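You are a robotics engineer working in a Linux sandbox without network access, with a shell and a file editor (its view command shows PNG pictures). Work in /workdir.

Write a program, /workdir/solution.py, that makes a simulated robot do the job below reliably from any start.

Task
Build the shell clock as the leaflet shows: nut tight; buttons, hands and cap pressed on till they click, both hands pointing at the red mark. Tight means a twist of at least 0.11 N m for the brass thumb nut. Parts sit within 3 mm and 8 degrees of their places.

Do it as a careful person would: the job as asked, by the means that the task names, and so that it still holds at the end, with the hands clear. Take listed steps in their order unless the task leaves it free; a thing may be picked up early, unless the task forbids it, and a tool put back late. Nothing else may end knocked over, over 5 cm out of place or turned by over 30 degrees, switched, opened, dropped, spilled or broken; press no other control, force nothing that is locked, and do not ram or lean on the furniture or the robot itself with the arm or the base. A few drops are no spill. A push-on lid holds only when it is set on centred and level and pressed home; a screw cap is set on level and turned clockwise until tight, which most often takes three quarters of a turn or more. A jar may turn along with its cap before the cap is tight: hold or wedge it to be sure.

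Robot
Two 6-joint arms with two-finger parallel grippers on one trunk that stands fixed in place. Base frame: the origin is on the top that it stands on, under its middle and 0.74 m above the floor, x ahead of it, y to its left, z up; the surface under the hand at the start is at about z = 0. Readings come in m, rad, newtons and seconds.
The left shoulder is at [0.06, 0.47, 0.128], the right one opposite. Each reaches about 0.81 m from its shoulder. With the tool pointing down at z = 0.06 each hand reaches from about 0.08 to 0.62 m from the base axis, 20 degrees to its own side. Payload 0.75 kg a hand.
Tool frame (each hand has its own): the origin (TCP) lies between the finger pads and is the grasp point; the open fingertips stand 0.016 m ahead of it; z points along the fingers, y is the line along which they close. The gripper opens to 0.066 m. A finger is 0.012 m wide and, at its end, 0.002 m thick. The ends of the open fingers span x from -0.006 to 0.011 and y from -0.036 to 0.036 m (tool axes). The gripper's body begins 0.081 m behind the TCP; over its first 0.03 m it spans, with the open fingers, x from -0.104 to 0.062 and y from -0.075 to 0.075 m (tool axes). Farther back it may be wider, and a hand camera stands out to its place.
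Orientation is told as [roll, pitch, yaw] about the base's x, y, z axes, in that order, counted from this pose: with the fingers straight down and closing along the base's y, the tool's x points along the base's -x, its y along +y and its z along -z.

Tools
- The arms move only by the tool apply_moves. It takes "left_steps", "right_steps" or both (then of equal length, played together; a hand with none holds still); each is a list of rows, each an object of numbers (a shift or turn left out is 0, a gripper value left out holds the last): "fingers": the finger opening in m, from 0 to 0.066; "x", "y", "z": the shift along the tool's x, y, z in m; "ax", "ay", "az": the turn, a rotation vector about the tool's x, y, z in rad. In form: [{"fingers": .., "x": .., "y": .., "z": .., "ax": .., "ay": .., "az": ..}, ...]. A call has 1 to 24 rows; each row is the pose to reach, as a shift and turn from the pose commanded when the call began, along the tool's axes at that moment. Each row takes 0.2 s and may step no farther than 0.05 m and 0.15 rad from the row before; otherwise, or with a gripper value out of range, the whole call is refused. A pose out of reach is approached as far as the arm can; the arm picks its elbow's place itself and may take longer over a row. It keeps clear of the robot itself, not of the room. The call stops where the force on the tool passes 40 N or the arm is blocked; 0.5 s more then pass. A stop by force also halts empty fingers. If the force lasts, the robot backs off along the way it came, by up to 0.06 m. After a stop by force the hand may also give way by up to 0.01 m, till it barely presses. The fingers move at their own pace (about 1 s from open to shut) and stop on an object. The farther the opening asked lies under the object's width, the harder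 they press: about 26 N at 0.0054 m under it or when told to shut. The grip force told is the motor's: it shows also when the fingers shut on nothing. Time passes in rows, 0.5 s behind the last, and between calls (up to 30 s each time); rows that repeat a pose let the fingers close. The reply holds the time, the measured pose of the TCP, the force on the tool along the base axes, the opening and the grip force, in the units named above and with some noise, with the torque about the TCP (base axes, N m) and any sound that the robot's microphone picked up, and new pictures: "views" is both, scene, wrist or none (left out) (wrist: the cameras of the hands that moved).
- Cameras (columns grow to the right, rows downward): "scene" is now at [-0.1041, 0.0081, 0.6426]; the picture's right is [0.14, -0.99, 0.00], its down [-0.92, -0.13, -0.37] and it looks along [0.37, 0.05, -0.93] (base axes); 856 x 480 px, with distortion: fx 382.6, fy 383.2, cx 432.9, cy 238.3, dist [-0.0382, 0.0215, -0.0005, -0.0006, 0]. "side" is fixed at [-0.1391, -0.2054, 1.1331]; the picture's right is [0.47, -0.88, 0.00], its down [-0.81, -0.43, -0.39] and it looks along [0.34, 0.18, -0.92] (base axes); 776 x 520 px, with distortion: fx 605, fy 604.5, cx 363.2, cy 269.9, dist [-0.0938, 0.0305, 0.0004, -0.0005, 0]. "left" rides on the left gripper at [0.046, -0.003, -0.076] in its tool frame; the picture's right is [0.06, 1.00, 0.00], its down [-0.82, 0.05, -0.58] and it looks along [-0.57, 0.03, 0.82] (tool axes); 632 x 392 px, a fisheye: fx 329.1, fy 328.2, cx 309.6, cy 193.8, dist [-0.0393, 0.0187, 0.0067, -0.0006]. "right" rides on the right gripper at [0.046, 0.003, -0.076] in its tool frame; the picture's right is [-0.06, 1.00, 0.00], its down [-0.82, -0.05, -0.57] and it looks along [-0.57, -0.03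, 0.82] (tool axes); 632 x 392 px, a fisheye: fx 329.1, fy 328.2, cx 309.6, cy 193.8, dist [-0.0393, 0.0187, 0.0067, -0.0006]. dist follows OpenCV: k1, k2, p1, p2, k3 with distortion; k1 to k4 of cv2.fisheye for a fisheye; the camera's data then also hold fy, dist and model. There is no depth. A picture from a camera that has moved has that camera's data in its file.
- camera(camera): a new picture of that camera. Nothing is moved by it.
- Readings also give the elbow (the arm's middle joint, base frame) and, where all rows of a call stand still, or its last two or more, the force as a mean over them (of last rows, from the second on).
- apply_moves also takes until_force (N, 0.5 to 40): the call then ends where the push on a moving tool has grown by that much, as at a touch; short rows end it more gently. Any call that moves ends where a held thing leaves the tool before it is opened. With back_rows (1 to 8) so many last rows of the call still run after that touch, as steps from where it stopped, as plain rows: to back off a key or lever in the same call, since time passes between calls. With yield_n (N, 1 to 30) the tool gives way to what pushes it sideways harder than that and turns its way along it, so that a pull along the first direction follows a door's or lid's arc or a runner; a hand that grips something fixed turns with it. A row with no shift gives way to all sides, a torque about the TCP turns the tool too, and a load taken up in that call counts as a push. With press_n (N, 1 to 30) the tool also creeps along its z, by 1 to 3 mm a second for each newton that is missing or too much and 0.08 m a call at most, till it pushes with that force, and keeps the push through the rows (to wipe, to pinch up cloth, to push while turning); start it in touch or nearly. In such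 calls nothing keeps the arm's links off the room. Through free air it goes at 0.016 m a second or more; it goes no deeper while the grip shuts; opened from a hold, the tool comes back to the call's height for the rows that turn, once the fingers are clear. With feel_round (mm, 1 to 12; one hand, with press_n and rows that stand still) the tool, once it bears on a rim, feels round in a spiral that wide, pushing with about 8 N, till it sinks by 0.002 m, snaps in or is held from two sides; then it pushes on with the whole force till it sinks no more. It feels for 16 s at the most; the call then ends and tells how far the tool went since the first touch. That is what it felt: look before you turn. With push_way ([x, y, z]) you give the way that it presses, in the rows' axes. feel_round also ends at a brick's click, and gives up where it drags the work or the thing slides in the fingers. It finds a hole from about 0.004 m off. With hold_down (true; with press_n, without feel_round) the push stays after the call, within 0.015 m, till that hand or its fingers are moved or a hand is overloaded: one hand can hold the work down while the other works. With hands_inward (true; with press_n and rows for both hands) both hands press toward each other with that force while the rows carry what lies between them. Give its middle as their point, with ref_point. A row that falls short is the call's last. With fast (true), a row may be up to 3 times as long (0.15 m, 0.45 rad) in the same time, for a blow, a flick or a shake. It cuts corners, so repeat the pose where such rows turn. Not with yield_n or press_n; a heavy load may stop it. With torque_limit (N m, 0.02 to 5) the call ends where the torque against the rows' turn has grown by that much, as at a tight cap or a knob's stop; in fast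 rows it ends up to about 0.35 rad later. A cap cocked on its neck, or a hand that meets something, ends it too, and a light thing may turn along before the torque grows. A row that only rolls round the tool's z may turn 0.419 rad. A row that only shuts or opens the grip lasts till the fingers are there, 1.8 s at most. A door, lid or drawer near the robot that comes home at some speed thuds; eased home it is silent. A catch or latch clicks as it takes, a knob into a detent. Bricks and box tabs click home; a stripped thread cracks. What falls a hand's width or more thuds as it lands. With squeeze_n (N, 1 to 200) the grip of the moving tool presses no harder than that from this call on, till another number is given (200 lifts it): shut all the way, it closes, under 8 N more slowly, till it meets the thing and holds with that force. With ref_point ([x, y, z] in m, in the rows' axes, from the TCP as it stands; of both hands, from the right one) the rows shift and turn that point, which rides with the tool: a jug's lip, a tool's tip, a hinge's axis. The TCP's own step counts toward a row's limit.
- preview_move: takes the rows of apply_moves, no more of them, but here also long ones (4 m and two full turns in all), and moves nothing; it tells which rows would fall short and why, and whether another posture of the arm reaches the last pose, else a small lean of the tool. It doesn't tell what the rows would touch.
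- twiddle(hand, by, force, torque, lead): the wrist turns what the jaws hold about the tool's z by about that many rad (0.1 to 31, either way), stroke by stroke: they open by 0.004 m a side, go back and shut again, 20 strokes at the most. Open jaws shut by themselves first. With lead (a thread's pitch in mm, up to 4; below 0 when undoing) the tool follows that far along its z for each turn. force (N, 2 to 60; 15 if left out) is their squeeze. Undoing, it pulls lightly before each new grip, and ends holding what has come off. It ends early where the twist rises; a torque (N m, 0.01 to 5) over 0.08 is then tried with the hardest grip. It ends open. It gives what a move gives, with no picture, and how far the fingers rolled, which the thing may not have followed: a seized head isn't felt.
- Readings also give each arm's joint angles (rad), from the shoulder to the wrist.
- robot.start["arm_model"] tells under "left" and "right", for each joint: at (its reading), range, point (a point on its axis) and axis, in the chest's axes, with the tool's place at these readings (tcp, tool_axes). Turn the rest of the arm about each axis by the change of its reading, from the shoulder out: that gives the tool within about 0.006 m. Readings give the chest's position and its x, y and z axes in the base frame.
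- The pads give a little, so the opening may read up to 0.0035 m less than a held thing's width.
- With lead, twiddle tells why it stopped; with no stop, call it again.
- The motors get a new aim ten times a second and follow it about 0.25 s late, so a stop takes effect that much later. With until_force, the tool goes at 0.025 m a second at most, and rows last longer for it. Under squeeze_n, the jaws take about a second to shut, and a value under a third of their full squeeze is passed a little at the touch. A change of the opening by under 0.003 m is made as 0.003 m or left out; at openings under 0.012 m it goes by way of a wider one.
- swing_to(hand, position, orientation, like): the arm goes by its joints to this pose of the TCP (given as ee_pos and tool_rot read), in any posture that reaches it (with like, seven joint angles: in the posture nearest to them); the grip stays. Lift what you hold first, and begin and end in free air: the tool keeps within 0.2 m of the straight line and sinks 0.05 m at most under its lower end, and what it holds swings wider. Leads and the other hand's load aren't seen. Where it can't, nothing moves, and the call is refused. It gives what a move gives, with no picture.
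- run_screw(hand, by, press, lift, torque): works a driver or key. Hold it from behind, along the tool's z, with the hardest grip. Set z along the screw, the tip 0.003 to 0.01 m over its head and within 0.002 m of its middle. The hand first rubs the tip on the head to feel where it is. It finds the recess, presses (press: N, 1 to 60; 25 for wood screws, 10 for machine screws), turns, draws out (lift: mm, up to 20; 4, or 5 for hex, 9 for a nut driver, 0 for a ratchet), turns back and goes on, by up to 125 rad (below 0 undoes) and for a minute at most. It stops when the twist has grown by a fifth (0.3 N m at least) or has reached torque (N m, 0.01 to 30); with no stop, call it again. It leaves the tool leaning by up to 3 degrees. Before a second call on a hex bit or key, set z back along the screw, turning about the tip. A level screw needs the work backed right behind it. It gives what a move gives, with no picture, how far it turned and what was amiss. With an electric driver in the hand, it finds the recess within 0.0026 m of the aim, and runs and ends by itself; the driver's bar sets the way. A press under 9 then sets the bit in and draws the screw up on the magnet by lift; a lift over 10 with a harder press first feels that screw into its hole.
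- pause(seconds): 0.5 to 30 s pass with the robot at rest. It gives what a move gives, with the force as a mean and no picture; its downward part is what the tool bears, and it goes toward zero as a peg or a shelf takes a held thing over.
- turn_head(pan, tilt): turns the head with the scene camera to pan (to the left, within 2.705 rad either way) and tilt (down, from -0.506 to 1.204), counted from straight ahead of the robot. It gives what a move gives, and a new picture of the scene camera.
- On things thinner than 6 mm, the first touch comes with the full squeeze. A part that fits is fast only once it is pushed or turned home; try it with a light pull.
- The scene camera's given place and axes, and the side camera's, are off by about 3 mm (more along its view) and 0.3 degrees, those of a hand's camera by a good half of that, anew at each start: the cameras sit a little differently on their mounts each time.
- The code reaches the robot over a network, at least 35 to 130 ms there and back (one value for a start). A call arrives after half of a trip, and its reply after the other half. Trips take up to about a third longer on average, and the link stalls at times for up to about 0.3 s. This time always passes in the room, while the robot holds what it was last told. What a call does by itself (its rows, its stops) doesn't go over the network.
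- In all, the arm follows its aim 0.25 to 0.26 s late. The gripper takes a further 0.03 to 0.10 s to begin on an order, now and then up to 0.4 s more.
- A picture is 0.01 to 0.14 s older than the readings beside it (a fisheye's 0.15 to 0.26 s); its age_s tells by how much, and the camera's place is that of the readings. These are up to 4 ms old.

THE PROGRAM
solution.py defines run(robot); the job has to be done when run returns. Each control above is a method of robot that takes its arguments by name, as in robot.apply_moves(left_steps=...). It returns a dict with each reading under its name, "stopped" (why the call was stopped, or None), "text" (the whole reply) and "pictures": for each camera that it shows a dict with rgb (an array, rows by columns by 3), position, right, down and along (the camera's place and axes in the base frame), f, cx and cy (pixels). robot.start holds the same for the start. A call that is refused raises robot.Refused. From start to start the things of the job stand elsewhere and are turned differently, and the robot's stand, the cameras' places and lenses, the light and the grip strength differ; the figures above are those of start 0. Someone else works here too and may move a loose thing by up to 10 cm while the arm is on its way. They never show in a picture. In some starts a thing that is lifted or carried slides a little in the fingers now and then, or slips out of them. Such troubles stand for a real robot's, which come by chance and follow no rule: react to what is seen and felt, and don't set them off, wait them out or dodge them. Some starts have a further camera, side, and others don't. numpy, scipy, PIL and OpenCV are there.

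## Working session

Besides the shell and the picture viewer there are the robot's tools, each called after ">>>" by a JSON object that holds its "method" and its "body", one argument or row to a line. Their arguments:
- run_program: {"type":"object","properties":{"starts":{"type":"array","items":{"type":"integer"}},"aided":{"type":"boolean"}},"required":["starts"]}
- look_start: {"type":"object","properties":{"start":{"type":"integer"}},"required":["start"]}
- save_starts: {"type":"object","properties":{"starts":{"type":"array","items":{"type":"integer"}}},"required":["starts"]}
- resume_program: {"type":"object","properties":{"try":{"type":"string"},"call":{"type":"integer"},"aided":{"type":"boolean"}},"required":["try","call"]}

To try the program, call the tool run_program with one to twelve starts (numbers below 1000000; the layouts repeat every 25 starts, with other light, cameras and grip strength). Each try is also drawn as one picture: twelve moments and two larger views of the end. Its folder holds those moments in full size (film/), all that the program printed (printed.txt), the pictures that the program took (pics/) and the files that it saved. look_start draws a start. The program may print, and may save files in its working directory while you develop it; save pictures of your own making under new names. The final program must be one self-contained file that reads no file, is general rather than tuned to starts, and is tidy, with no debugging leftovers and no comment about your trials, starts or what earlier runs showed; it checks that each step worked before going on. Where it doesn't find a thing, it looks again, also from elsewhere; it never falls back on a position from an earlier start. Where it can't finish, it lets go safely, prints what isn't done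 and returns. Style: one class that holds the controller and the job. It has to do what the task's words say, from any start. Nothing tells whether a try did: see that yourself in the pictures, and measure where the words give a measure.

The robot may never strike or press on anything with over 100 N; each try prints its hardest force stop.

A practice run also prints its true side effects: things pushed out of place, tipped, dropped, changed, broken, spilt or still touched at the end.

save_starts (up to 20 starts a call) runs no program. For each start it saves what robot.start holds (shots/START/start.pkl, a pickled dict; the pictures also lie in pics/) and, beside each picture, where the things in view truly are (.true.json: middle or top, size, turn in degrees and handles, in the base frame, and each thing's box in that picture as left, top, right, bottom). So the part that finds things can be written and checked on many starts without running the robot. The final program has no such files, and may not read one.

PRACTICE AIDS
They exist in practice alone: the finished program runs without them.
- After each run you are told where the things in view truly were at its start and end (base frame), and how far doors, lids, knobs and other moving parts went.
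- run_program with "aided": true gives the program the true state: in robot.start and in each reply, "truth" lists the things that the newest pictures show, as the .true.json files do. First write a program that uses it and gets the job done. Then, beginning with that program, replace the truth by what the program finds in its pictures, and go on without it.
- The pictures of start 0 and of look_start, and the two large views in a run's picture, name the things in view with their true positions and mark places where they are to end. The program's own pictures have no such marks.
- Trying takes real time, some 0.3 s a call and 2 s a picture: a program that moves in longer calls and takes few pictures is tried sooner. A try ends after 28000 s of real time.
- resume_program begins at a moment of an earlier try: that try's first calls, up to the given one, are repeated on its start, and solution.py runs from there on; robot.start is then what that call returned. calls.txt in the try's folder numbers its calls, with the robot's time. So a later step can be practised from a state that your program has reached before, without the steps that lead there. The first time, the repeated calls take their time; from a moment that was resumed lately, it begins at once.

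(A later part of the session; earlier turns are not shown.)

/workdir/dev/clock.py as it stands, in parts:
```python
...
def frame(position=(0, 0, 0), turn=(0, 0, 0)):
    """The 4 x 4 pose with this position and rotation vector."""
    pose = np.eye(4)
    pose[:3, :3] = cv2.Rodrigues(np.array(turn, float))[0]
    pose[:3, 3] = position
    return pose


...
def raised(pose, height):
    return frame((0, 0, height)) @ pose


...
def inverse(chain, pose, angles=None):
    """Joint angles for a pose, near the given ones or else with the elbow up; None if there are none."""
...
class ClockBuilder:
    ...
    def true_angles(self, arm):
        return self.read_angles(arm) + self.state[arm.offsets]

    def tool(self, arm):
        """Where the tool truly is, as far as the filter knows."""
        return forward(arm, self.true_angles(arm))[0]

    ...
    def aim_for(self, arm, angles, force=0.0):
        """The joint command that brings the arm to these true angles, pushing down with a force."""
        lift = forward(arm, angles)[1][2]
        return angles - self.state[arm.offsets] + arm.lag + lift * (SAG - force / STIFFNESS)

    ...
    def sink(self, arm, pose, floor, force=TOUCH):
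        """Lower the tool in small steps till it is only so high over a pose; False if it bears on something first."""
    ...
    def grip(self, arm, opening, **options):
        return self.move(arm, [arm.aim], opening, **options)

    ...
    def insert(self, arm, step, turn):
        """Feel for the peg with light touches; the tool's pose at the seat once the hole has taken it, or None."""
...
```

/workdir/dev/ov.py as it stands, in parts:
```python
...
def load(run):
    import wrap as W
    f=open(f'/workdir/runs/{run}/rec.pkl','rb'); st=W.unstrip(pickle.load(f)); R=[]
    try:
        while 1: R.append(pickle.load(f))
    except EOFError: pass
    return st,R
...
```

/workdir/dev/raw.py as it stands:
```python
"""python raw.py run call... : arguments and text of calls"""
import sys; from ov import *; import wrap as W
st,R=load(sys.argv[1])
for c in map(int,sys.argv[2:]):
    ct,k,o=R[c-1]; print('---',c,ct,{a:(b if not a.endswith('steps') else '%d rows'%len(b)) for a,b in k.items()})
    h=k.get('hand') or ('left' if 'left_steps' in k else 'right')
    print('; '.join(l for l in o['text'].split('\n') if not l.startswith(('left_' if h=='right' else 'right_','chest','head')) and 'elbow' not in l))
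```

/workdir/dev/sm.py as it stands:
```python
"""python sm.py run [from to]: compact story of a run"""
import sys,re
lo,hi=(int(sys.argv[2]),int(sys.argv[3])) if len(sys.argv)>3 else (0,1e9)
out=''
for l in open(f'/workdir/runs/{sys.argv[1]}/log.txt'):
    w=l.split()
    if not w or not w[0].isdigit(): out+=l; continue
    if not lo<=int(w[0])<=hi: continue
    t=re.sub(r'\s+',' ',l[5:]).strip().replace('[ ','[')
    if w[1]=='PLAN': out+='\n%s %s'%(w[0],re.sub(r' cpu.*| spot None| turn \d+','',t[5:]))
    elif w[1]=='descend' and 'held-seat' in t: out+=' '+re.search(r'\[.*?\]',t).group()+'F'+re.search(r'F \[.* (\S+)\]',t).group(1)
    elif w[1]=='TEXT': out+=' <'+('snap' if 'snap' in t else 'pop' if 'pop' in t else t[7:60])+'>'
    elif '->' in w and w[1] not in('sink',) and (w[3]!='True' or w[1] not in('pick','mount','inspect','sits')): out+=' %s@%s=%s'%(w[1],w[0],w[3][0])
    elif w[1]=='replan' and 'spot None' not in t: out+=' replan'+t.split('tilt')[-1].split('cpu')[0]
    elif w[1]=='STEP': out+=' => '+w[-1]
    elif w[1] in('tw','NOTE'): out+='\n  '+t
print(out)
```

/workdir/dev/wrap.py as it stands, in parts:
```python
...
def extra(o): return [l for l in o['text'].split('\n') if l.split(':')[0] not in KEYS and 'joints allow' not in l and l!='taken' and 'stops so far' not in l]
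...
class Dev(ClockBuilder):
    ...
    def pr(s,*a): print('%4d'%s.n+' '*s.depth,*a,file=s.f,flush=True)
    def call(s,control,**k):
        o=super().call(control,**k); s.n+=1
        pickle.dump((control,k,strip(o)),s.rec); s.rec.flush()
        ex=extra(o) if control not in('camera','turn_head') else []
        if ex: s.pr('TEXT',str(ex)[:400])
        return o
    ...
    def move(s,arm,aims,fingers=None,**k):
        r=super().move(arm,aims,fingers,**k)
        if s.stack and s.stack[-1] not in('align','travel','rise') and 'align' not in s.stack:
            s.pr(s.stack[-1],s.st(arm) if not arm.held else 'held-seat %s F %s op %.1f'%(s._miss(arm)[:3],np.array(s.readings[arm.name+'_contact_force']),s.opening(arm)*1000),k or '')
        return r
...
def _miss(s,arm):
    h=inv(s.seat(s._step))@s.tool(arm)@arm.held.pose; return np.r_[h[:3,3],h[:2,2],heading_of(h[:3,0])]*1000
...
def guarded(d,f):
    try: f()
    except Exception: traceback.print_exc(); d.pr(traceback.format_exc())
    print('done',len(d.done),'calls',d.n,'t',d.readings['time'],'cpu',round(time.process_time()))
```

View /workdir/view/a.png

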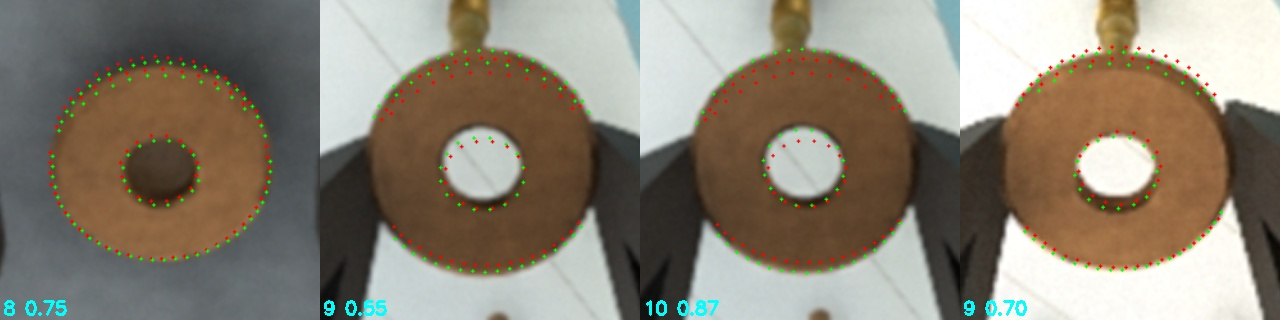

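```bash
cd /workdir
cat > solution.py <<'E'
import sys; sys.path.insert(0,'/workdir/dev')
from wrap import *
def run(robot):
    d=Dev(robot,'/workdir/runs/013_start3/snap/0112_finish.pkl')
    def tr():
        o=d.call('camera',camera='scene'); 
        return ' '.join('%s %s %s'%(t['name'][-6:],np.array(t.get('middle',t.get('top')))*1000,t.get('turn')) for t in o.get('truth',[]) if any(k in t['name'] for k in('nut','face','dollar','washer')))
    def job():
        arm=d.arms[1]; step=d._step
        goal=frame(-d._miss(arm)[:3]/1000)@d.tool(arm)
        d.sink(arm,goal,0.0007,5)
        o=d.call('camera',camera='scene'); d.pr(str(o.get('truth'))[:1500])
        def turn(by,force,**k):
            n=int(abs(by)/0.13)+1; ang=d.true_angles(arm); aims=[]; pose=d.tool(arm); c=frame((*d.state[12:14],0))
            for a in np.linspace(0,by,n+1)[1:]:
                ang=inverse(arm,c@frame(turn=(0,0,-a))@inv(c)@pose,ang); aims.append(d.aim_for(arm,ang,force))
            r=d.move(arm,aims,**k); R=d.readings
            d.pr('tw','J7 %.3f'%R['right_joint angles'][6],d.st(arm),r)
            return r
        turn(-2.8,3); d.pr('tw',tr())
        for i in range(14):
            turn(.4,6)
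            d.pr('tw   ',tr())
            if abs(d.readings['right_wrist_torque'][2])>0.45: break
    guarded(d,job)
E
```

```text
(no output)
```

>>> {"method": "resume_program", "body": {
  "try": "013_start3",
  "call": 112,
  "aided": true
}}

```text
start 3: the program ran to its end; ended at 216 s after 7 calls; force stops 0; side effects: clock nut is still touched; picture: runs/014_start3/film.png
truly, at the start (base frame, m): clock face middle [0.346, -0.056, 0.049], turned -90.0 degrees; cork washer middle [0.246, -0.256, 0.022], turned 90.0 degrees; drilled sand dollar middle [0.346, -0.256, 0.024], turned 90.0 degrees; starfish button middle [0.278, 0.282, 0.019], turned 147.0 degrees; scallop button middle [0.485, 0.301, 0.02], turned -73.0 degrees; scallop button middle [0.306, 0.124, 0.02], turned -90.0 degrees; scallop button middle [0.461, 0.124, 0.02], turned -90.0 degrees; cockle button middle [0.386, 0.124, 0.021], turned -90.0 degrees; cockle button middle [0.231, 0.162, 0.021], turned -40.0 degrees; cockle button middle [0.361, 0.227, 0.021], turned -46.0 degrees; cockle button middle [0.444, 0.258, 0.021], turned -149.0 degrees; sea glass button middle [0.176, 0.072, 0.021], turned -87.0 degrees; sea glass button middle [0.386, 0.264, 0.021], turned -90.0 degrees; sea glass button middle [0.296, 0.188, 0.021], turned -69.0 degrees; sea glass button middle [0.2, 0.277, 0.021], turned -107.0 degrees; brass thumb nut middle [0.437, -0.201, 0.016], turned -73.0 degrees
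truly, at the end (base frame, m): clock face middle [0.333, -0.062, 0.049], turned -86.0 degrees; cork washer middle [0.334, -0.061, 0.044], turned 98.0 degrees; drilled sand dollar middle [0.334, -0.061, 0.05], turned 127.0 degrees; starfish button middle [0.278, 0.282, 0.019], turned 147.0 degrees; scallop button middle [0.485, 0.301, 0.02], turned -73.0 degrees; scallop button middle [0.306, 0.124, 0.02], turned -90.0 degrees; scallop button middle [0.461, 0.124, 0.02], turned -90.0 degrees; cockle button middle [0.386, 0.124, 0.021], turned -90.0 degrees; cockle button middle [0.231, 0.162, 0.021], turned -40.0 degrees; cockle button middle [0.361, 0.227, 0.021], turned -46.0 degrees; cockle button middle [0.444, 0.258, 0.021], turned -149.0 degrees; sea glass button middle [0.176, 0.072, 0.021], turned -87.0 degrees; sea glass button middle [0.386, 0.264, 0.021], turned -90.0 degrees; sea glass button middle [0.296, 0.188, 0.021], turned -69.0 degrees; sea glass button middle [0.2, 0.277, 0.021], turned -107.0 degrees; brass thumb nut middle [0.333, -0.062, 0.062], turned -1.0 degrees
Traceback (most recent call last):
  File "/workdir/dev/wrap.py", line 98, in guarded
    try: f()
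         ~^^
  File "solution.py", line 20, in job
    turn(-2.8,3); d.pr('tw',tr())
                            ~~^^
  File "solution.py", line 7, in tr
    return ' '.join('%s %s %s'%(t['name'][-6:],np.array(t.get('middle',t.get('top')))*1000,t.get('turn')) for t in o.get('truth',[]) if any(k in t['name'] for k in('nut','face','dollar','washer')))
           ~~~~~~~~^^^^^^^^^^^^^^^^^^^^^^^^^^^^^^^^^^^^^^^^^^^^^^^^^^^^^^^^^^^^^^^^^^^^^^^^^^^^^^^^^^^^^^^^^^^^^^^^^^^^^^^^^^^^^^^^^^^^^^^^^^^^^^^^^^^^^^^^^^^^^^^^^^^^^^^^^^^^^^^^^^^^^^^^^^^^^^^^^^
  File "solution.py", line 7, in <genexpr>
    return ' '.join('%s %s %s'%(t['name'][-6:],np.array(t.get('middle',t.get('top')))*1000,t.get('turn')) for t in o.get('truth',[]) if any(k in t['name'] for k in('nut','face','dollar','washer')))
                                               ~~~~~~~~~~~~~~~~~~~~~~~~~~~~~~~~~~~~~~^~~~~
TypeError: unsupported operand type(s) for *: 'NoneType' and 'int'
done 2 calls 119 t 215.9 cpu 1
```

```bash
cd /workdir; cut -c1-700 runs/014_start3/log.txt | head -12
```

```text
 113 sink held-seat [-1.0  0.2  9.4] F [1.3 2.2 1.7] op 23.9 
 114 sink held-seat [-0.6  0.7  9.2] F [ 0.8 -0.3  2.3] op 23.9 
 115 sink held-seat [-0.6  0.7  5.3] F [-0.8 -1.9  6.0] op 23.9 
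 115 sink -> False
 116 [{'name': 'clock face', 'centre': [0.346, -0.055, 0.049], 'size': [0.23, 0.23, 0.074], 'yaw': -90.0, 'tilt': 0, 'foot_top_z': [0.012, 0.087]}, {'name': 'cork washer', 'centre': [0.346, -0.055, 0.044], 'size': [0.028, 0.028, 0.004], 'yaw': 94.0, 'tilt': 0, 'foot_top_z': [0.042, 0.046]}, {'name': 'drilled sand dollar', 'centre': [0.346, -0.055, 0.05], 'size': [0.054, 0.054, 0.007], 'yaw': 123.0, 'tilt': 0, 'foot_top_z': [0.046, 0.053]}, {'name': 'starfish button', 'centre': [0.278, 0.282, 0.019], 'size': [0.032, 0.032, 0.013], 'yaw': 147.0, 'tilt': 0, 'foot_top_z': [0.012, 0.025]}, {'name': 'scallop button', 'centre': [0.485, 0.301, 0.02], 'size': [0.032, 0.032, 0.016], 'yaw': -73.0, 'til
 118 tw J7 -2.667 tip [350.9 -55.3  57.8] F [6.7 9.4 4.3] T -0.10 op 8.4/24 True
 119 Traceback (most recent call last):
  File "/workdir/dev/wrap.py", line 98, in guarded
    try: f()
         ~^^
  File "solution.py", line 20, in job
    turn(-2.8,3); d.pr('tw',tr())
```

```bash
cd /workdir; cd dev; python - <<'E'
from ov import *; import wrap as W
st,R=load('014_start3')
for ct,k,o in R:
    print(ct,[ (t['name'][-5:],t['centre'],t['yaw'],t['tilt']) for t in o.get('truth') or [] if any(x in t['name'] for x in('nut','face'))], o.get('right_joint angles'), o.get('right_opening'), len(k.get('right_steps',[])),W.extra(o))
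E
ls ../runs/014_start3/film
```

```text
apply_moves [(' face', [0.346, -0.056, 0.049], -90.0, 0), ('b nut', [0.345, -0.056, 0.066], -41.0, 0)] [0.927, 0.564, 0.0, 1.237, 0.094, 1.342, 0.112] 0.0239 2 []
apply_moves [(' face', [0.346, -0.056, 0.049], -90.0, 0), ('b nut', [0.346, -0.055, 0.065], -41.0, 0)] [0.927, 0.564, 0.0, 1.239, 0.094, 1.339, 0.112] 0.0239 2 []
apply_moves [(' face', [0.346, -0.055, 0.049], -90.0, 0), ('b nut', [0.346, -0.055, 0.062], -41.0, 0)] [0.925, 0.565, 0.0, 1.248, 0.094, 1.326, 0.11] 0.0239 2 []
camera [(' face', [0.346, -0.055, 0.049], -90.0, 0), ('b nut', [0.346, -0.055, 0.062], -41.0, 0)] None None 0 []
apply_moves [(' face', [0.335, -0.059, 0.049], -86.0, 0), ('b nut', [0.335, -0.06, 0.062], -15.0, 0)] [0.922, 0.559, 0.0, 1.265, 0.086, 1.316, -2.417] 0.0084 20 []
apply_moves [(' face', [0.333, -0.062, 0.049], -86.0, 0), ('b nut', [0.333, -0.062, 0.062], -1.0, 0)] [0.927, 0.557, 0.0, 1.267, 0.086, 1.316, -2.667] 0.0084 2 []
camera [(' face', [0.333, -0.062, 0.049], -86.0, 0), ('b nut', [0.333, -0.062, 0.062], -1.0, 0)] None None 0 []
00_0s.png
01_21s.png
02_36s.png
03_57s.png
04_77s.png
05_88s.png
06_112s.png
07_127s.png
08_153s.png
09_185s.png
10_206s.png
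11_216s.png
```

View /workdir/runs/014_start3/film.png

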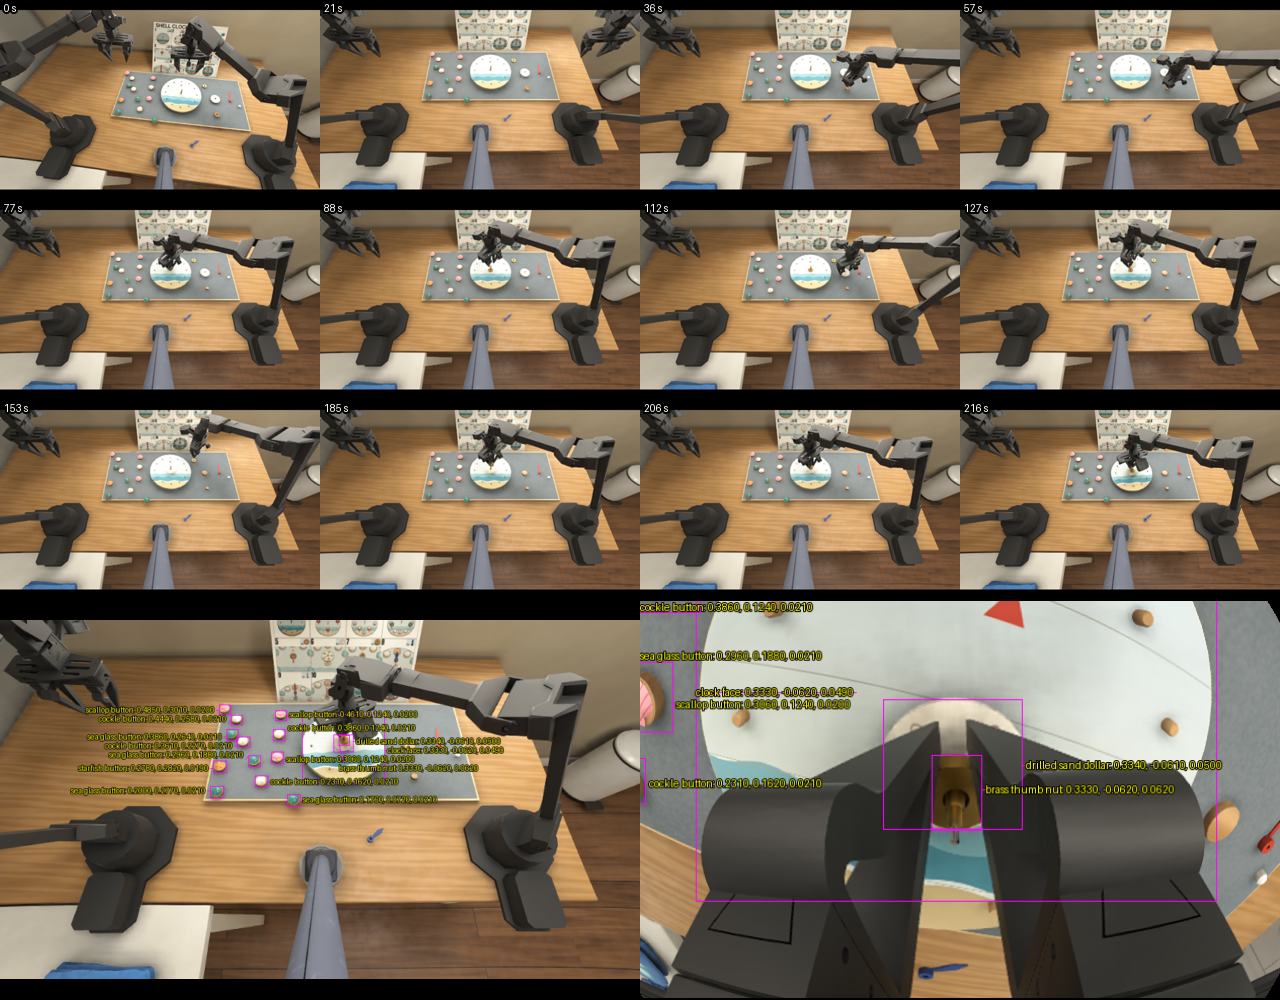

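```bash
cd /workdir; cat > solution.py <<'E'
import sys; sys.path.insert(0,'/workdir/dev')
from wrap import *
def run(robot):
    d=Dev(robot,'/workdir/runs/013_start3/snap/0112_finish.pkl')
    def tr():
        return ' '.join('%s %s %s'%(t['name'][-4:],np.int32(np.array(t['centre'])*1000),t['yaw']) for t in d.readings.get('truth',[]) if any(k in t['name'] for k in('nut','face','dollar')))
    def job():
        arm=d.arms[1]; step=d._step
        goal=frame(-d._miss(arm)[:3]/1000)@d.tool(arm)
        d.sink(arm,goal,0.0007,5)
        base=d.tool(arm); c=frame((*d.state[12:14],0)); S=SimpleNamespace(a=0)
        def turn(by,force,**k):
            n=int(abs(by)/0.13)+1; ang=d.true_angles(arm); aims=[]
            pose=raised(base,d.tool(arm)[2,3]-base[2,3])
            for a in np.linspace(0,by,n+1)[1:]:
                ang=inverse(arm,c@frame(turn=(0,0,-a-S.a))@inv(c)@pose,ang); aims.append(d.aim_for(arm,ang,force))
            S.a+=by
            r=d.move(arm,aims,**k); R=d.readings
            d.pr('tw','J7 %.3f'%R['right_joint angles'][6],d.st(arm),tr())
            return r
        for i in range(11):
            turn(.255,5)
        for i in range(8):
            turn(-.255,5)
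    guarded(d,job)
E
```

```text
(no output)
```

>>> {"method": "resume_program", "body": {
  "try": "013_start3",
  "call": 112,
  "aided": true
}}

```text
start 3: the program ran to its end; ended at 230 s after 23 calls; force stops 0; side effects: clock nut is still touched; picture: runs/015_start3/film.png
truly, at the start (base frame, m): clock face middle [0.346, -0.056, 0.049], turned -90.0 degrees; cork washer middle [0.246, -0.256, 0.022], turned 90.0 degrees; drilled sand dollar middle [0.346, -0.256, 0.024], turned 90.0 degrees; starfish button middle [0.278, 0.282, 0.019], turned 147.0 degrees; scallop button middle [0.485, 0.301, 0.02], turned -73.0 degrees; scallop button middle [0.306, 0.124, 0.02], turned -90.0 degrees; scallop button middle [0.461, 0.124, 0.02], turned -90.0 degrees; cockle button middle [0.386, 0.124, 0.021], turned -90.0 degrees; cockle button middle [0.231, 0.162, 0.021], turned -40.0 degrees; cockle button middle [0.361, 0.227, 0.021], turned -46.0 degrees; cockle button middle [0.444, 0.258, 0.021], turned -149.0 degrees; sea glass button middle [0.176, 0.072, 0.021], turned -87.0 degrees; sea glass button middle [0.386, 0.264, 0.021], turned -90.0 degrees; sea glass button middle [0.296, 0.188, 0.021], turned -69.0 degrees; sea glass button middle [0.2, 0.277, 0.021], turned -107.0 degrees; brass thumb nut middle [0.437, -0.201, 0.016], turned -73.0 degrees
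truly, at the end (base frame, m): clock face middle [0.346, -0.055, 0.049], turned -90.0 degrees; drilled sand dollar middle [0.347, -0.055, 0.05], turned 123.0 degrees; starfish button middle [0.278, 0.282, 0.019], turned 147.0 degrees; scallop button middle [0.485, 0.301, 0.02], turned -73.0 degrees; scallop button middle [0.306, 0.124, 0.02], turned -90.0 degrees; scallop button middle [0.461, 0.124, 0.02], turned -90.0 degrees; cockle button middle [0.386, 0.124, 0.021], turned -90.0 degrees; cockle button middle [0.231, 0.162, 0.021], turned -40.0 degrees; cockle button middle [0.361, 0.227, 0.021], turned -46.0 degrees; cockle button middle [0.444, 0.258, 0.021], turned -149.0 degrees; sea glass button middle [0.176, 0.072, 0.021], turned -87.0 degrees; sea glass button middle [0.386, 0.264, 0.021], turned -90.0 degrees; sea glass button middle [0.296, 0.188, 0.021], turned -69.0 degrees; sea glass button middle [0.2, 0.277, 0.021], turned -107.0 degrees; brass thumb nut middle [0.346, -0.055, 0.062], turned -83.0 degrees; hour hand middle [0.086, -0.138, 0.004], turned -140.0 degrees
done 2 calls 135 t 230.2 cpu 1
```

```bash
cd /workdir; cut -c1-200 runs/015_start3/log.txt
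```

```text
 113 sink held-seat [-1.0  0.2  9.4] F [1.3 2.2 1.7] op 23.9 
 114 sink held-seat [-0.6  0.7  9.1] F [ 0.7 -0.4  2.1] op 23.9 
 115 sink held-seat [-0.4  0.8  5.6] F [-0.4  0.6  0.6] op 23.9 
 116 sink held-seat [-0.5  0.8  5.2] F [ 1.1  0.7 11.2] op 23.9 
 116 sink -> False
 117 tw J7 0.356 tip [347.1 -56.4  59.5] F [1.3 1.6 6.8] T 0.09 op 23.9/24 face [346 -55  49] -90.0 llar [347 -55  50] 123.0  nut [346 -55  62] -55.0
 118 tw J7 0.614 tip [346.9 -56.3  59.3] F [ 0.2 -0.2  7.1] T 0.11 op 23.9/24 face [346 -55  49] -90.0 llar [347 -55  50] 123.0  nut [346 -55  62] -69.0
 119 tw J7 0.866 tip [347.1 -56.4  59.3] F [0.2 0.6 7.8] T 0.10 op 23.9/24 face [346 -55  49] -90.0 llar [347 -55  50] 123.0  nut [346 -55  62] -84.0
 120 tw J7 1.121 tip [347.1 -56.4  59.0] F [ 0.3  0.2 10.0] T 0.09 op 23.9/24 face [346 -55  49] -90.0 llar [347 -55  50] 123.0  nut [346 -55  62] -98.0
 121 tw J7 1.377 tip [347.0 -56.5  59.0] F [-0.5 -1.3  7.5] T 0.09 op 23.9/24 face [346 -55  49] -90.0 llar [347 -55  50] 123.0  nut [346 -55  62] -112.0
 122 tw J7 1.630 tip [347.2 -56.7  58.9] F [ 1.6 -0.1 10.1] T 0.10 op 23.9/24 face [346 -55  49] -90.0 llar [347 -55  50] 123.0  nut [346 -55  61] -127.0
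 123 tw J7 1.887 tip [347.0 -56.6  59.0] F [0.8 1.8 8.8] T 0.12 op 23.9/24 face [346 -55  49] -90.0 llar [347 -55  50] 123.0  nut [346 -55  61] -141.0
 124 tw J7 2.142 tip [346.8 -56.5  58.8] F [ 1.1  0.8 10.1] T 0.13 op 23.9/24 face [346 -55  49] -90.0 llar [347 -55  50] 123.0  nut [346 -55  61] -156.0
 125 tw J7 2.398 tip [346.9 -56.6  58.7] F [0.4 1.3 8.9] T 0.13 op 23.7/24 face [346 -55  49] -90.0 llar [347 -55  50] 123.0  nut [346 -55  61] -170.0
 126 tw J7 2.656 tip [346.9 -56.5  58.8] F [-1.3 -0.9  6.8] T 0.12 op 23.7/24 face [346 -55  49] -90.0 llar [347 -55  50] 123.0  nut [346 -55  61] 175.0
 127 tw J7 2.915 tip [346.7 -56.6  58.9] F [0.5 0.7 5.3] T 0.08 op 23.7/24 face [346 -55  49] -90.0 llar [347 -55  50] 123.0  nut [346 -55  61] 161.0
 128 tw J7 2.676 tip [347.1 -56.6  58.7] F [-1.6 -2.5  4.6] T -0.05 op 23.7/24 face [346 -55  49] -90.0 llar [347 -55  50] 123.0  nut [346 -55  61] 174.0
 129 tw J7 2.421 tip [346.9 -56.7  59.0] F [-0.1 -0.2  4.4] T -0.10 op 23.7/24 face [346 -55  49] -90.0 llar [347 -55  50] 123.0  nut [346 -55  61] -171.0
 130 tw J7 2.162 tip [346.7 -56.7  58.5] F [-2.0 -1.9  3.6] T -0.08 op 23.7/24 face [346 -55  49] -90.0 llar [347 -55  50] 123.0  nut [346 -55  61] -156.0
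 131 tw J7 1.904 tip [347.0 -56.8  58.7] F [-2.0 -2.7  4.6] T -0.10 op 23.7/24 face [346 -55  49] -90.0 llar [347 -55  50] 123.0  nut [346 -55  61] -142.0
 132 tw J7 1.653 tip [347.0 -56.5  58.7] F [-1.5 -2.4  5.5] T -0.06 op 23.7/24 face [346 -55  49] -90.0 llar [347 -55  50] 123.0  nut [346 -55  62] -127.0
 133 tw J7 1.398 tip [347.2 -56.5  58.9] F [-4.7 -4.3  4.0] T -0.11 op 23.7/24 face [346 -55  49] -90.0 llar [347 -55  50] 123.0  nut [346 -55  62] -113.0
 134 tw J7 1.145 tip [347.1 -56.4  59.0] F [-3.0 -2.1  3.6] T -0.09 op 23.7/24 face [346 -55  49] -90.0 llar [347 -55  50] 123.0  nut [346 -55  62] -98.0
 135 tw J7 0.885 tip [347.3 -56.5  58.8] F [-2.1 -3.7  3.4] T -0.08 op 23.7/24 face [346 -55  49] -90.0 llar [347 -55  50] 123.0  nut [346 -55  62] -83.0
```

```bash
cd /workdir; cat > solution.py <<'E'
import sys; sys.path.insert(0,'/workdir/dev')
from wrap import *
def run(robot):
    d=Dev(robot,'/workdir/runs/013_start3/snap/0112_finish.pkl')
    def tr():
        return ' '.join('%s %s %s'%(t['name'][-4:],np.int32(np.array(t['centre'])*1000),t['yaw']) for t in d.readings.get('truth',[]) if any(k in t['name'] for k in('nut','face','dollar')))
    def job():
        arm=d.arms[1]; step=d._step
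        goal=frame(-d._miss(arm)[:3]/1000)@d.tool(arm)
        d.sink(arm,goal,0.0007,5)
        base=d.tool(arm); c=frame((*d.state[12:14],0)); j0=d.true_angles(arm)[5]; ang0=d.true_angles(arm)
        def turn(to,force,dz=0,tag='',**k):
            ang=d.true_angles(arm); aims=[]; fr=ang[5]; n=int(abs(to-fr)/0.13)+1
            pose=raised(base,d.tool(arm)[2,3]-base[2,3]+dz)
            for a in np.linspace(fr,to,n+1)[1:]:
                ang=inverse(arm,c@frame(turn=(0,0,j0-a))@inv(c)@pose,ang); aims.append(d.aim_for(arm,ang,force))
            r=d.move(arm,aims,**k); R=d.readings
            d.pr('tw',tag,'J7 %.3f'%R['right_joint angles'][6],d.st(arm),tr())
            return r
        for i in range(9):
            if not turn(2.8,4,torque_limit=0.08): break
            turn(2.79,0,tag='ease'); d.grip(arm,0.034); turn(-2.8,0,tag='back'); d.grip(arm,0); d.pr('tw shut',d.st(arm))
        for i in range(16):
            turn(d.true_angles(arm)[5]+.05,8,tag='more')
    guarded(d,job)
E
```

```text
(no output)
```

>>> {"method": "resume_program", "body": {
  "try": "013_start3",
  "call": 112,
  "aided": true
}}

```text
start 3: the program ran to its end; ended at 452 s after 91 calls; force stops 0; side effects: clock dollar is still touched; clock nut is still touched; picture: runs/016_start3/film.png
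truly, at the start (base frame, m): clock face middle [0.346, -0.056, 0.049], turned -90.0 degrees; cork washer middle [0.246, -0.256, 0.022], turned 90.0 degrees; drilled sand dollar middle [0.346, -0.256, 0.024], turned 90.0 degrees; starfish button middle [0.278, 0.282, 0.019], turned 147.0 degrees; scallop button middle [0.485, 0.301, 0.02], turned -73.0 degrees; scallop button middle [0.306, 0.124, 0.02], turned -90.0 degrees; scallop button middle [0.461, 0.124, 0.02], turned -90.0 degrees; cockle button middle [0.386, 0.124, 0.021], turned -90.0 degrees; cockle button middle [0.231, 0.162, 0.021], turned -40.0 degrees; cockle button middle [0.361, 0.227, 0.021], turned -46.0 degrees; cockle button middle [0.444, 0.258, 0.021], turned -149.0 degrees; sea glass button middle [0.176, 0.072, 0.021], turned -87.0 degrees; sea glass button middle [0.386, 0.264, 0.021], turned -90.0 degrees; sea glass button middle [0.296, 0.188, 0.021], turned -69.0 degrees; sea glass button middle [0.2, 0.277, 0.021], turned -107.0 degrees; brass thumb nut middle [0.437, -0.201, 0.016], turned -73.0 degrees
truly, at the end (base frame, m): clock face middle [0.341, -0.059, 0.049], turned -94.0 degrees; drilled sand dollar middle [0.34, -0.059, 0.049], turned -112.0 degrees; starfish button middle [0.278, 0.283, 0.019], turned 147.0 degrees; scallop button middle [0.485, 0.301, 0.02], turned -73.0 degrees; scallop button middle [0.306, 0.125, 0.02], turned -90.0 degrees; scallop button middle [0.461, 0.125, 0.02], turned -90.0 degrees; cockle button middle [0.386, 0.125, 0.021], turned -90.0 degrees; cockle button middle [0.231, 0.163, 0.021], turned -40.0 degrees; cockle button middle [0.361, 0.228, 0.021], turned -46.0 degrees; cockle button middle [0.444, 0.259, 0.021], turned -149.0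 degrees; sea glass button middle [0.176, 0.072, 0.021], turned -87.0 degrees; sea glass button middle [0.386, 0.265, 0.021], turned -90.0 degrees; sea glass button middle [0.296, 0.189, 0.021], turned -69.0 degrees; sea glass button middle [0.2, 0.278, 0.021], turned -107.0 degrees; brass thumb nut middle [0.341, -0.059, 0.056], turned 117.0 degrees; hour hand middle [0.086, -0.138, 0.004], turned -140.0 degrees
done 2 calls 203 t 451.8 cpu 3
```

```bash
cd /workdir; cut -c1-200 runs/016_start3/log.txt | tail -n +5
```

```text
 117 tw  J7 2.777 tip [346.8 -56.5  58.7] F [-0.4  0.3  4.6] T 0.10 op 23.9/24 face [346 -55  49] -90.0 llar [346 -55  50] 123.0  nut [346 -55  61] 168.0
 118 tw ease J7 2.779 tip [346.7 -56.5  58.7] F [1.1 2.2 6.6] T 0.01 op 23.9/24 face [346 -55  49] -90.0 llar [346 -55  50] 123.0  nut [346 -55  61] 168.0
 122 tw back J7 -2.808 tip [348.3 -58.4  54.3] F [ 1.7  0.8 -0.3] T -0.08 op 33.8/0 face [346 -55  49] -90.0 llar [346 -55  50] 123.0  nut [346 -55  61] 168.0
 123 tw shut tip [346.8 -56.7  54.4] F [0.3 2.4 0.0] T -0.10 op 23.9/24
 126 tw  J7 2.777 tip [346.0 -57.8  53.6] F [-1.3 -2.9  5.6] T 0.10 op 23.9/24 face [345 -57  49] -90.0 llar [345 -58  50] 16.0  nut [345 -57  61] -152.0
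 127 tw ease J7 2.777 tip [346.0 -57.8  53.7] F [0.5 1.9 6.7] T -0.06 op 23.9/24 face [345 -57  49] -90.0 llar [345 -58  50] 16.0  nut [345 -57  61] -152.0
 131 tw back J7 -2.808 tip [348.5 -56.8  52.1] F [4.2 6.5 3.9] T -0.04 op 34.0/0 face [345 -57  49] -90.0 llar [346 -58  49] 61.0  nut [345 -57  61] -152.0
 132 tw shut tip [348.0 -56.5  52.2] F [4.1 6.4 0.5] T -0.08 op 23.9/24
 135 tw  J7 2.773 tip [346.8 -55.6  51.8] F [-2.6 -3.1  3.5] T 0.11 op 23.9/24 face [345 -57  49] -90.0 llar [345 -57  49] 100.0  nut [345 -57  60] -112.0
 136 tw ease J7 2.773 tip [346.8 -55.6  51.9] F [-0.1  0.6  1.3] T -0.03 op 23.9/24 face [345 -57  49] -90.0 llar [345 -57  49] 100.0  nut [345 -57  60] -112.0
 140 tw back J7 -2.810 tip [348.3 -56.4  52.3] F [2.0 2.8 4.2] T -0.07 op 34.0/0 face [345 -57  49] -90.0 llar [345 -56  49] -93.0  nut [345 -57  60] -112.0
 141 tw shut tip [348.1 -56.3  52.4] F [1.3 2.1 1.8] T -0.02 op 23.7/23
 144 tw  J7 2.773 tip [347.0 -55.7  51.9] F [0.0 0.3 4.2] T 0.11 op 23.5/24 face [345 -56  49] -90.0 llar [345 -57  49] -37.0  nut [345 -56  59] -76.0
 145 tw ease J7 2.775 tip [347.0 -55.7  51.9] F [1.8 2.9 4.3] T 0.03 op 23.5/24 face [345 -56  49] -90.0 llar [345 -57  49] -37.0  nut [345 -56  59] -76.0
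 149 tw back J7 -2.810 tip [348.7 -56.3  52.1] F [3.0 3.9 3.4] T -0.08 op 33.6/0 face [345 -56  49] -90.0 llar [345 -56  49] 128.0  nut [345 -56  59] -76.0
 150 tw shut tip [348.1 -57.0  52.2] F [0.9 1.9 1.8] T -0.10 op 24.8/24
 153 tw  J7 2.775 tip [346.9 -55.8  51.9] F [-3.0 -1.9  5.8] T 0.13 op 24.6/24 face [345 -57  49] -90.0 llar [346 -56  49] 171.0  nut [345 -57  59] -25.0
 154 tw ease J7 2.777 tip [346.9 -55.8  51.9] F [1.6 4.0 5.3] T 0.00 op 24.6/24 face [345 -57  49] -90.0 llar [346 -56  49] 171.0  nut [345 -57  59] -25.0
 158 tw back J7 -2.806 tip [348.2 -55.6  52.2] F [2.8 4.8 5.8] T -0.10 op 34.7/0 face [345 -57  49] -90.0 llar [346 -56  49] 79.0  nut [345 -57  59] -25.0
 159 tw shut tip [348.1 -56.6  52.3] F [-0.3 -1.6  0.7] T -0.04 op 24.8/24
 162 tw  J7 2.770 tip [347.0 -55.2  52.1] F [1.6 3.6 8.9] T 0.17 op 24.8/24 face [345 -56  49] -90.0 llar [346 -56  49] 120.0  nut [345 -56  58] 71.0
 163 tw ease J7 2.773 tip [347.1 -55.2  52.1] F [0.2 2.1 5.7] T 0.08 op 24.8/24 face [345 -56  49] -90.0 llar [346 -56  49] 119.0  nut [345 -56  58] 71.0
 167 tw back J7 -2.806 tip [348.1 -55.8  52.1] F [1.0 2.7 3.8] T -0.11 op 33.8/0 face [345 -56  49] -90.0 llar [346 -56  49] -4.0  nut [345 -56  58] 71.0
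 168 tw shut tip [347.8 -56.5  52.2] F [2.0 2.1 2.2] T -0.09 op 24.6/24
 171 tw  J7 2.777 tip [346.8 -56.8  51.8] F [0.1 1.1 8.8] T 0.10 op 24.6/24 face [345 -56  49] -90.0 llar [345 -57  49] 38.0  nut [345 -56  57] 116.0
 172 tw ease J7 2.780 tip [346.8 -56.8  51.9] F [1.8 4.5 5.6] T 0.00 op 24.6/24 face [345 -56  49] -90.0 llar [345 -57  49] 38.0  nut [345 -56  57] 116.0
 176 tw back J7 -2.805 tip [346.6 -55.7  52.0] F [0.3 1.6 2.2] T -0.07 op 34.4/0 face [345 -56  49] -90.0 llar [345 -55  49] -141.0  nut [345 -56  57] 116.0
 177 tw shut tip [347.6 -56.3  52.5] F [2.1 2.2 1.8] T -0.03 op 24.6/24
 180 tw  J7 2.777 tip [346.4 -57.1  51.8] F [-0.8 -1.6  6.1] T 0.08 op 24.6/24 face [345 -57  49] -90.0 llar [345 -57  49] -97.0  nut [345 -57  57] 161.0
 181 tw ease J7 2.779 tip [346.4 -57.1  51.8] F [-1.0 -1.1  1.8] T 0.00 op 24.6/24 face [345 -57  49] -90.0 llar [345 -57  49] -97.0  nut [345 -57  57] 161.0
 185 tw back J7 -2.801 tip [354.1 -58.4  51.8] F [7.2 6.1 4.1] T -0.08 op 34.4/0 face [345 -57  49] -90.0 llar [345 -57  49] -94.0  nut [345 -57  57] 163.0
 186 tw shut tip [350.3 -55.5  52.0] F [6.2 7.4 2.8] T -0.08 op 24.1/24
 187 TEXT ['stopped in row 4 (right hand): the torque grew by the amount asked; the commanded pose is now the measured one']
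 187 tw  J7 -2.538 tip [351.2 -56.4  52.0] F [3.0 3.1 3.2] T -0.16 op 23.5/24 face [345 -57  49] -90.0 llar [344 -58  49] -94.0  nut [345 -57  57] 143.0
 188 tw more J7 -2.506 tip [350.7 -56.9  51.9] F [4.5 4.2 0.8] T 0.22 op 23.5/24 face [344 -58  49] -91.0 llar [344 -58  49] -94.0  nut [344 -58  57] 141.0
 189 tw more J7 -2.477 tip [350.2 -57.7  52.0] F [ 1.0  0.9 -0.9] T 0.17 op 23.3/24 face [344 -59  49] -91.0 llar [343 -59  49] -95.0  nut [344 -59  57] 140.0
 190 tw more J7 -2.454 tip [349.9 -58.0  51.9] F [ 2.5  2.8 -0.1] T 0.26 op 23.3/24 face [343 -59  49] -92.0 llar [343 -59  49] -96.0  nut [343 -59  57] 138.0
 191 tw more J7 -2.428 tip [350.0 -58.2  51.9] F [3.5 2.9 1.5] T 0.24 op 23.5/24 face [343 -59  49] -92.0 llar [343 -59  49] -97.0  nut [343 -59  57] 137.0
 192 tw more J7 -2.400 tip [350.0 -58.4  51.9] F [4.0 2.0 1.5] T 0.25 op 23.3/24 face [343 -59  49] -92.0 llar [343 -59  49] -98.0  nut [343 -59  57] 135.0
 193 tw more J7 -2.370 tip [350.0 -58.5  51.9] F [3.2 2.8 1.2] T 0.25 op 23.3/24 face [343 -59  49] -92.0 llar [343 -59  49] -98.0  nut [343 -59  57] 133.0
 194 tw more J7 -2.342 tip [349.8 -58.7  51.9] F [3.1 0.4 1.0] T 0.27 op 23.5/24 face [343 -59  49] -92.0 llar [342 -59  49] -99.0  nut [343 -59  57] 132.0
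 195 tw more J7 -2.316 tip [349.9 -59.0  51.8] F [4.5 2.7 1.9] T 0.27 op 23.5/24 face [343 -59  49] -92.0 llar [342 -59  49] -100.0  nut [343 -59  57] 130.0
 196 tw more J7 -2.286 tip [350.0 -59.2  51.8] F [4.2 2.6 1.7] T 0.29 op 23.5/24 face [343 -59  49] -92.0 llar [342 -59  49] -101.0  nut [343 -59  57] 129.0
 197 tw more J7 -2.258 tip [350.0 -59.3  51.8] F [3.3 3.0 1.4] T 0.30 op 23.5/24 face [343 -59  49] -92.0 llar [342 -59  49] -103.0  nut [343 -59  56] 127.0
 198 tw more J7 -2.231 tip [349.9 -59.5  51.8] F [ 1.8 -0.2  0.3] T 0.30 op 23.5/24 face [343 -59  49] -92.0 llar [342 -59  49] -105.0  nut [343 -59  56] 126.0
 199 tw more J7 -2.201 tip [350.0 -59.7  51.8] F [ 0.8 -0.3  0.3] T 0.24 op 23.5/25 face [343 -59  49] -92.0 llar [342 -59  49] -106.0  nut [343 -59  56] 124.0
 200 tw more J7 -2.175 tip [349.9 -59.8  51.8] F [ 1.7 -1.2  1.7] T 0.27 op 23.5/24 face [343 -59  49] -92.0 llar [342 -59  49] -108.0  nut [343 -59  56] 122.0
 201 tw more J7 -2.145 tip [348.7 -60.1  51.8] F [-1.8 -3.0 -0.7] T 0.14 op 23.5/24 face [342 -59  49] -93.0 llar [341 -59  49] -109.0  nut [342 -59  56] 121.0
 202 tw more J7 -2.117 tip [348.4 -60.2  51.8] F [-1.0 -3.8  0.2] T 0.27 op 23.5/24 face [342 -59  49] -93.0 llar [341 -59  49] -111.0  nut [342 -59  56] 119.0
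 203 tw more J7 -2.087 tip [347.9 -60.6  51.8] F [-0.9 -3.0 -1.2] T 0.24 op 23.5/24 face [341 -59  49] -94.0 llar [340 -59  49] -112.0  nut [341 -59  56] 117.0
```

```bash
cd /workdir
python dev/sm.py 013_start11 | tail -22 | cut -c1-260; grep -n "TEXT" runs/013_start11/log.txt | tail -3 | cut -c1-420; python dev/sm.py 013_start7 | cut -c1-260; grep -B4 -A3 "stopped" runs/013_start7/log.txt | cut -c1-220
```

```text
    return self.move(arm, descent[:1] + shake + descent)
           ~~~~~~~~~^^^^^^^^^^^^^^^^^^^^^^^^^^^^^^^^^^^^
  File "/workdir/dev/wrap.py", line 62, in move
    r=super().move(arm,aims,fingers,**k)
  File "/workdir/dev/clock.py", line 731, in move
    self.anchor(arm)
    ~~~~~~~~~~~^^^^^
  File "/workdir/dev/clock.py", line 744, in anchor
    self.call('swing_to', hand=arm.name, like=list(readings[arm.name + '_joint angles']), **pose)
    ~~~~~~~~~^^^^^^^^^^^^^^^^^^^^^^^^^^^^^^^^^^^^^^^^^^^^^^^^^^^^^^^^^^^^^^^^^^^^^^^^^^^^^^^^^^^^
  File "/workdir/dev/wrap.py", line 34, in call
    o=super().call(control,**k); s.n+=1
  File "/workdir/dev/clock.py", line 677, in call
    reply = getattr(self.robot, control)(**arguments)
    return self._answer()
           ~~~~~~~~~~~~^^
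Refused: it found no way there; nothing moved


125: 103 TEXT ['heard: snap']
165: 130 TEXT ['heard: snap']
181: 141 TEXT ["left hand out of reach, approached as far as the arm can: row 11 (row 11: the arm would meet the robot's body; short by 0.005 m and 0.0 rad)"]

18 ('cockle', 1) t=31 left cost 0.8 at [342.7 177.5 12.0] turn -45 tilt 15 [1.3 -0.2 10.2]F1.5 insert@44=p <snap> => True
53 ('cockle', 5) t=97 left cost 0.0 at [340.7 249.3 12.0] turn -45 tilt 0 [1.2 0.6 6.3]F4.6 [0.1 0.9 6.0]F1.5 insert@79=p <snap> => True
89 ('cockle', 7) t=158 left cost 0.1 at [458.4 255.3 12.0] tilt 0 replan 0 spot [180.0 160.0 12.0]  set_down@108=T => False
110 ('cockle', 7) t=204 left cost 0.0 at [181.2 163.5 12.0] turn -75 tilt 0 [-0.4 -0.3 5.6]F3.4 insert@132=p <snap> => True
142 ('cockle', 11) t=264 left cost 1.6 at [123.7 262.1 0.0] tilt 0 replan 10 spot [220.0 140.0 12.0]  pick@150=F => False
152 ('cockle', 11) t=292 left cost 2.1 at [123.7 262.1 0.0] tilt 0 replan 0 spot [220.0 140.0 12.0]  set_down@169=T => False
171 ('cockle', 11) t=340 left cost 0.0 at [221.1 149.6 12.0] turn -59 tilt 0 [-0.0 1.0 7.6]F1.1 insert@197=p <snap> => True
209 ('sea glass', 2) t=410 left cost 1.7 at [315.2 355.3 12.0] turn -30 tilt 20 replanreplan ('sea glass', 2) t=418 None  <stopped in row 14 (left hand): the force on the tool > pick@219=F => False
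222 ('sea glass', 2) t=441 left cost 2.0 at [315.2 355.3 12.0] tilt 20 [0.6 -1.4 10.0]F1.1 insert@247=p <snap> => True
263 ('sea glass', 4) t=522 left cost 0.6 at [147.5 359.3 12.0] turn -45 tilt 5 [-0.1 -0.6 1.1]F2.2 insert@281=p <snap> => True
 212 inspect -> True
 212 replan ('sea glass', 2) t=418 None cpu 3.7
 214 align x1 [-0.7 -0.9 -0.9] lag [-1.6  5.9 12.7  1.5 -3.4  1.6]
 215 fit 48 sight_thing 0.71 n80 [  2.6  -1.1   1.6 -15.6 -24.9  -0.0]
 217 TEXT ['stopped in row 14 (left hand): the force on the tool passed its limit at 42 N (the readings are from after the stop); the commanded pose is now the measured one']
 217 align x2 [inf inf inf] lag [ -1.1  27.2  16.9  -3.7 -13.1   1.9]
 218 sink tip [326.0 346.1  16.1] F [ 2.3 -1.9  2.5] T 0.03 op 43.9/0 
 219 sink tip [326.0 346.1  16.0] F [-3.3  0.4 11.2] T -0.10 op 43.9/0 
```

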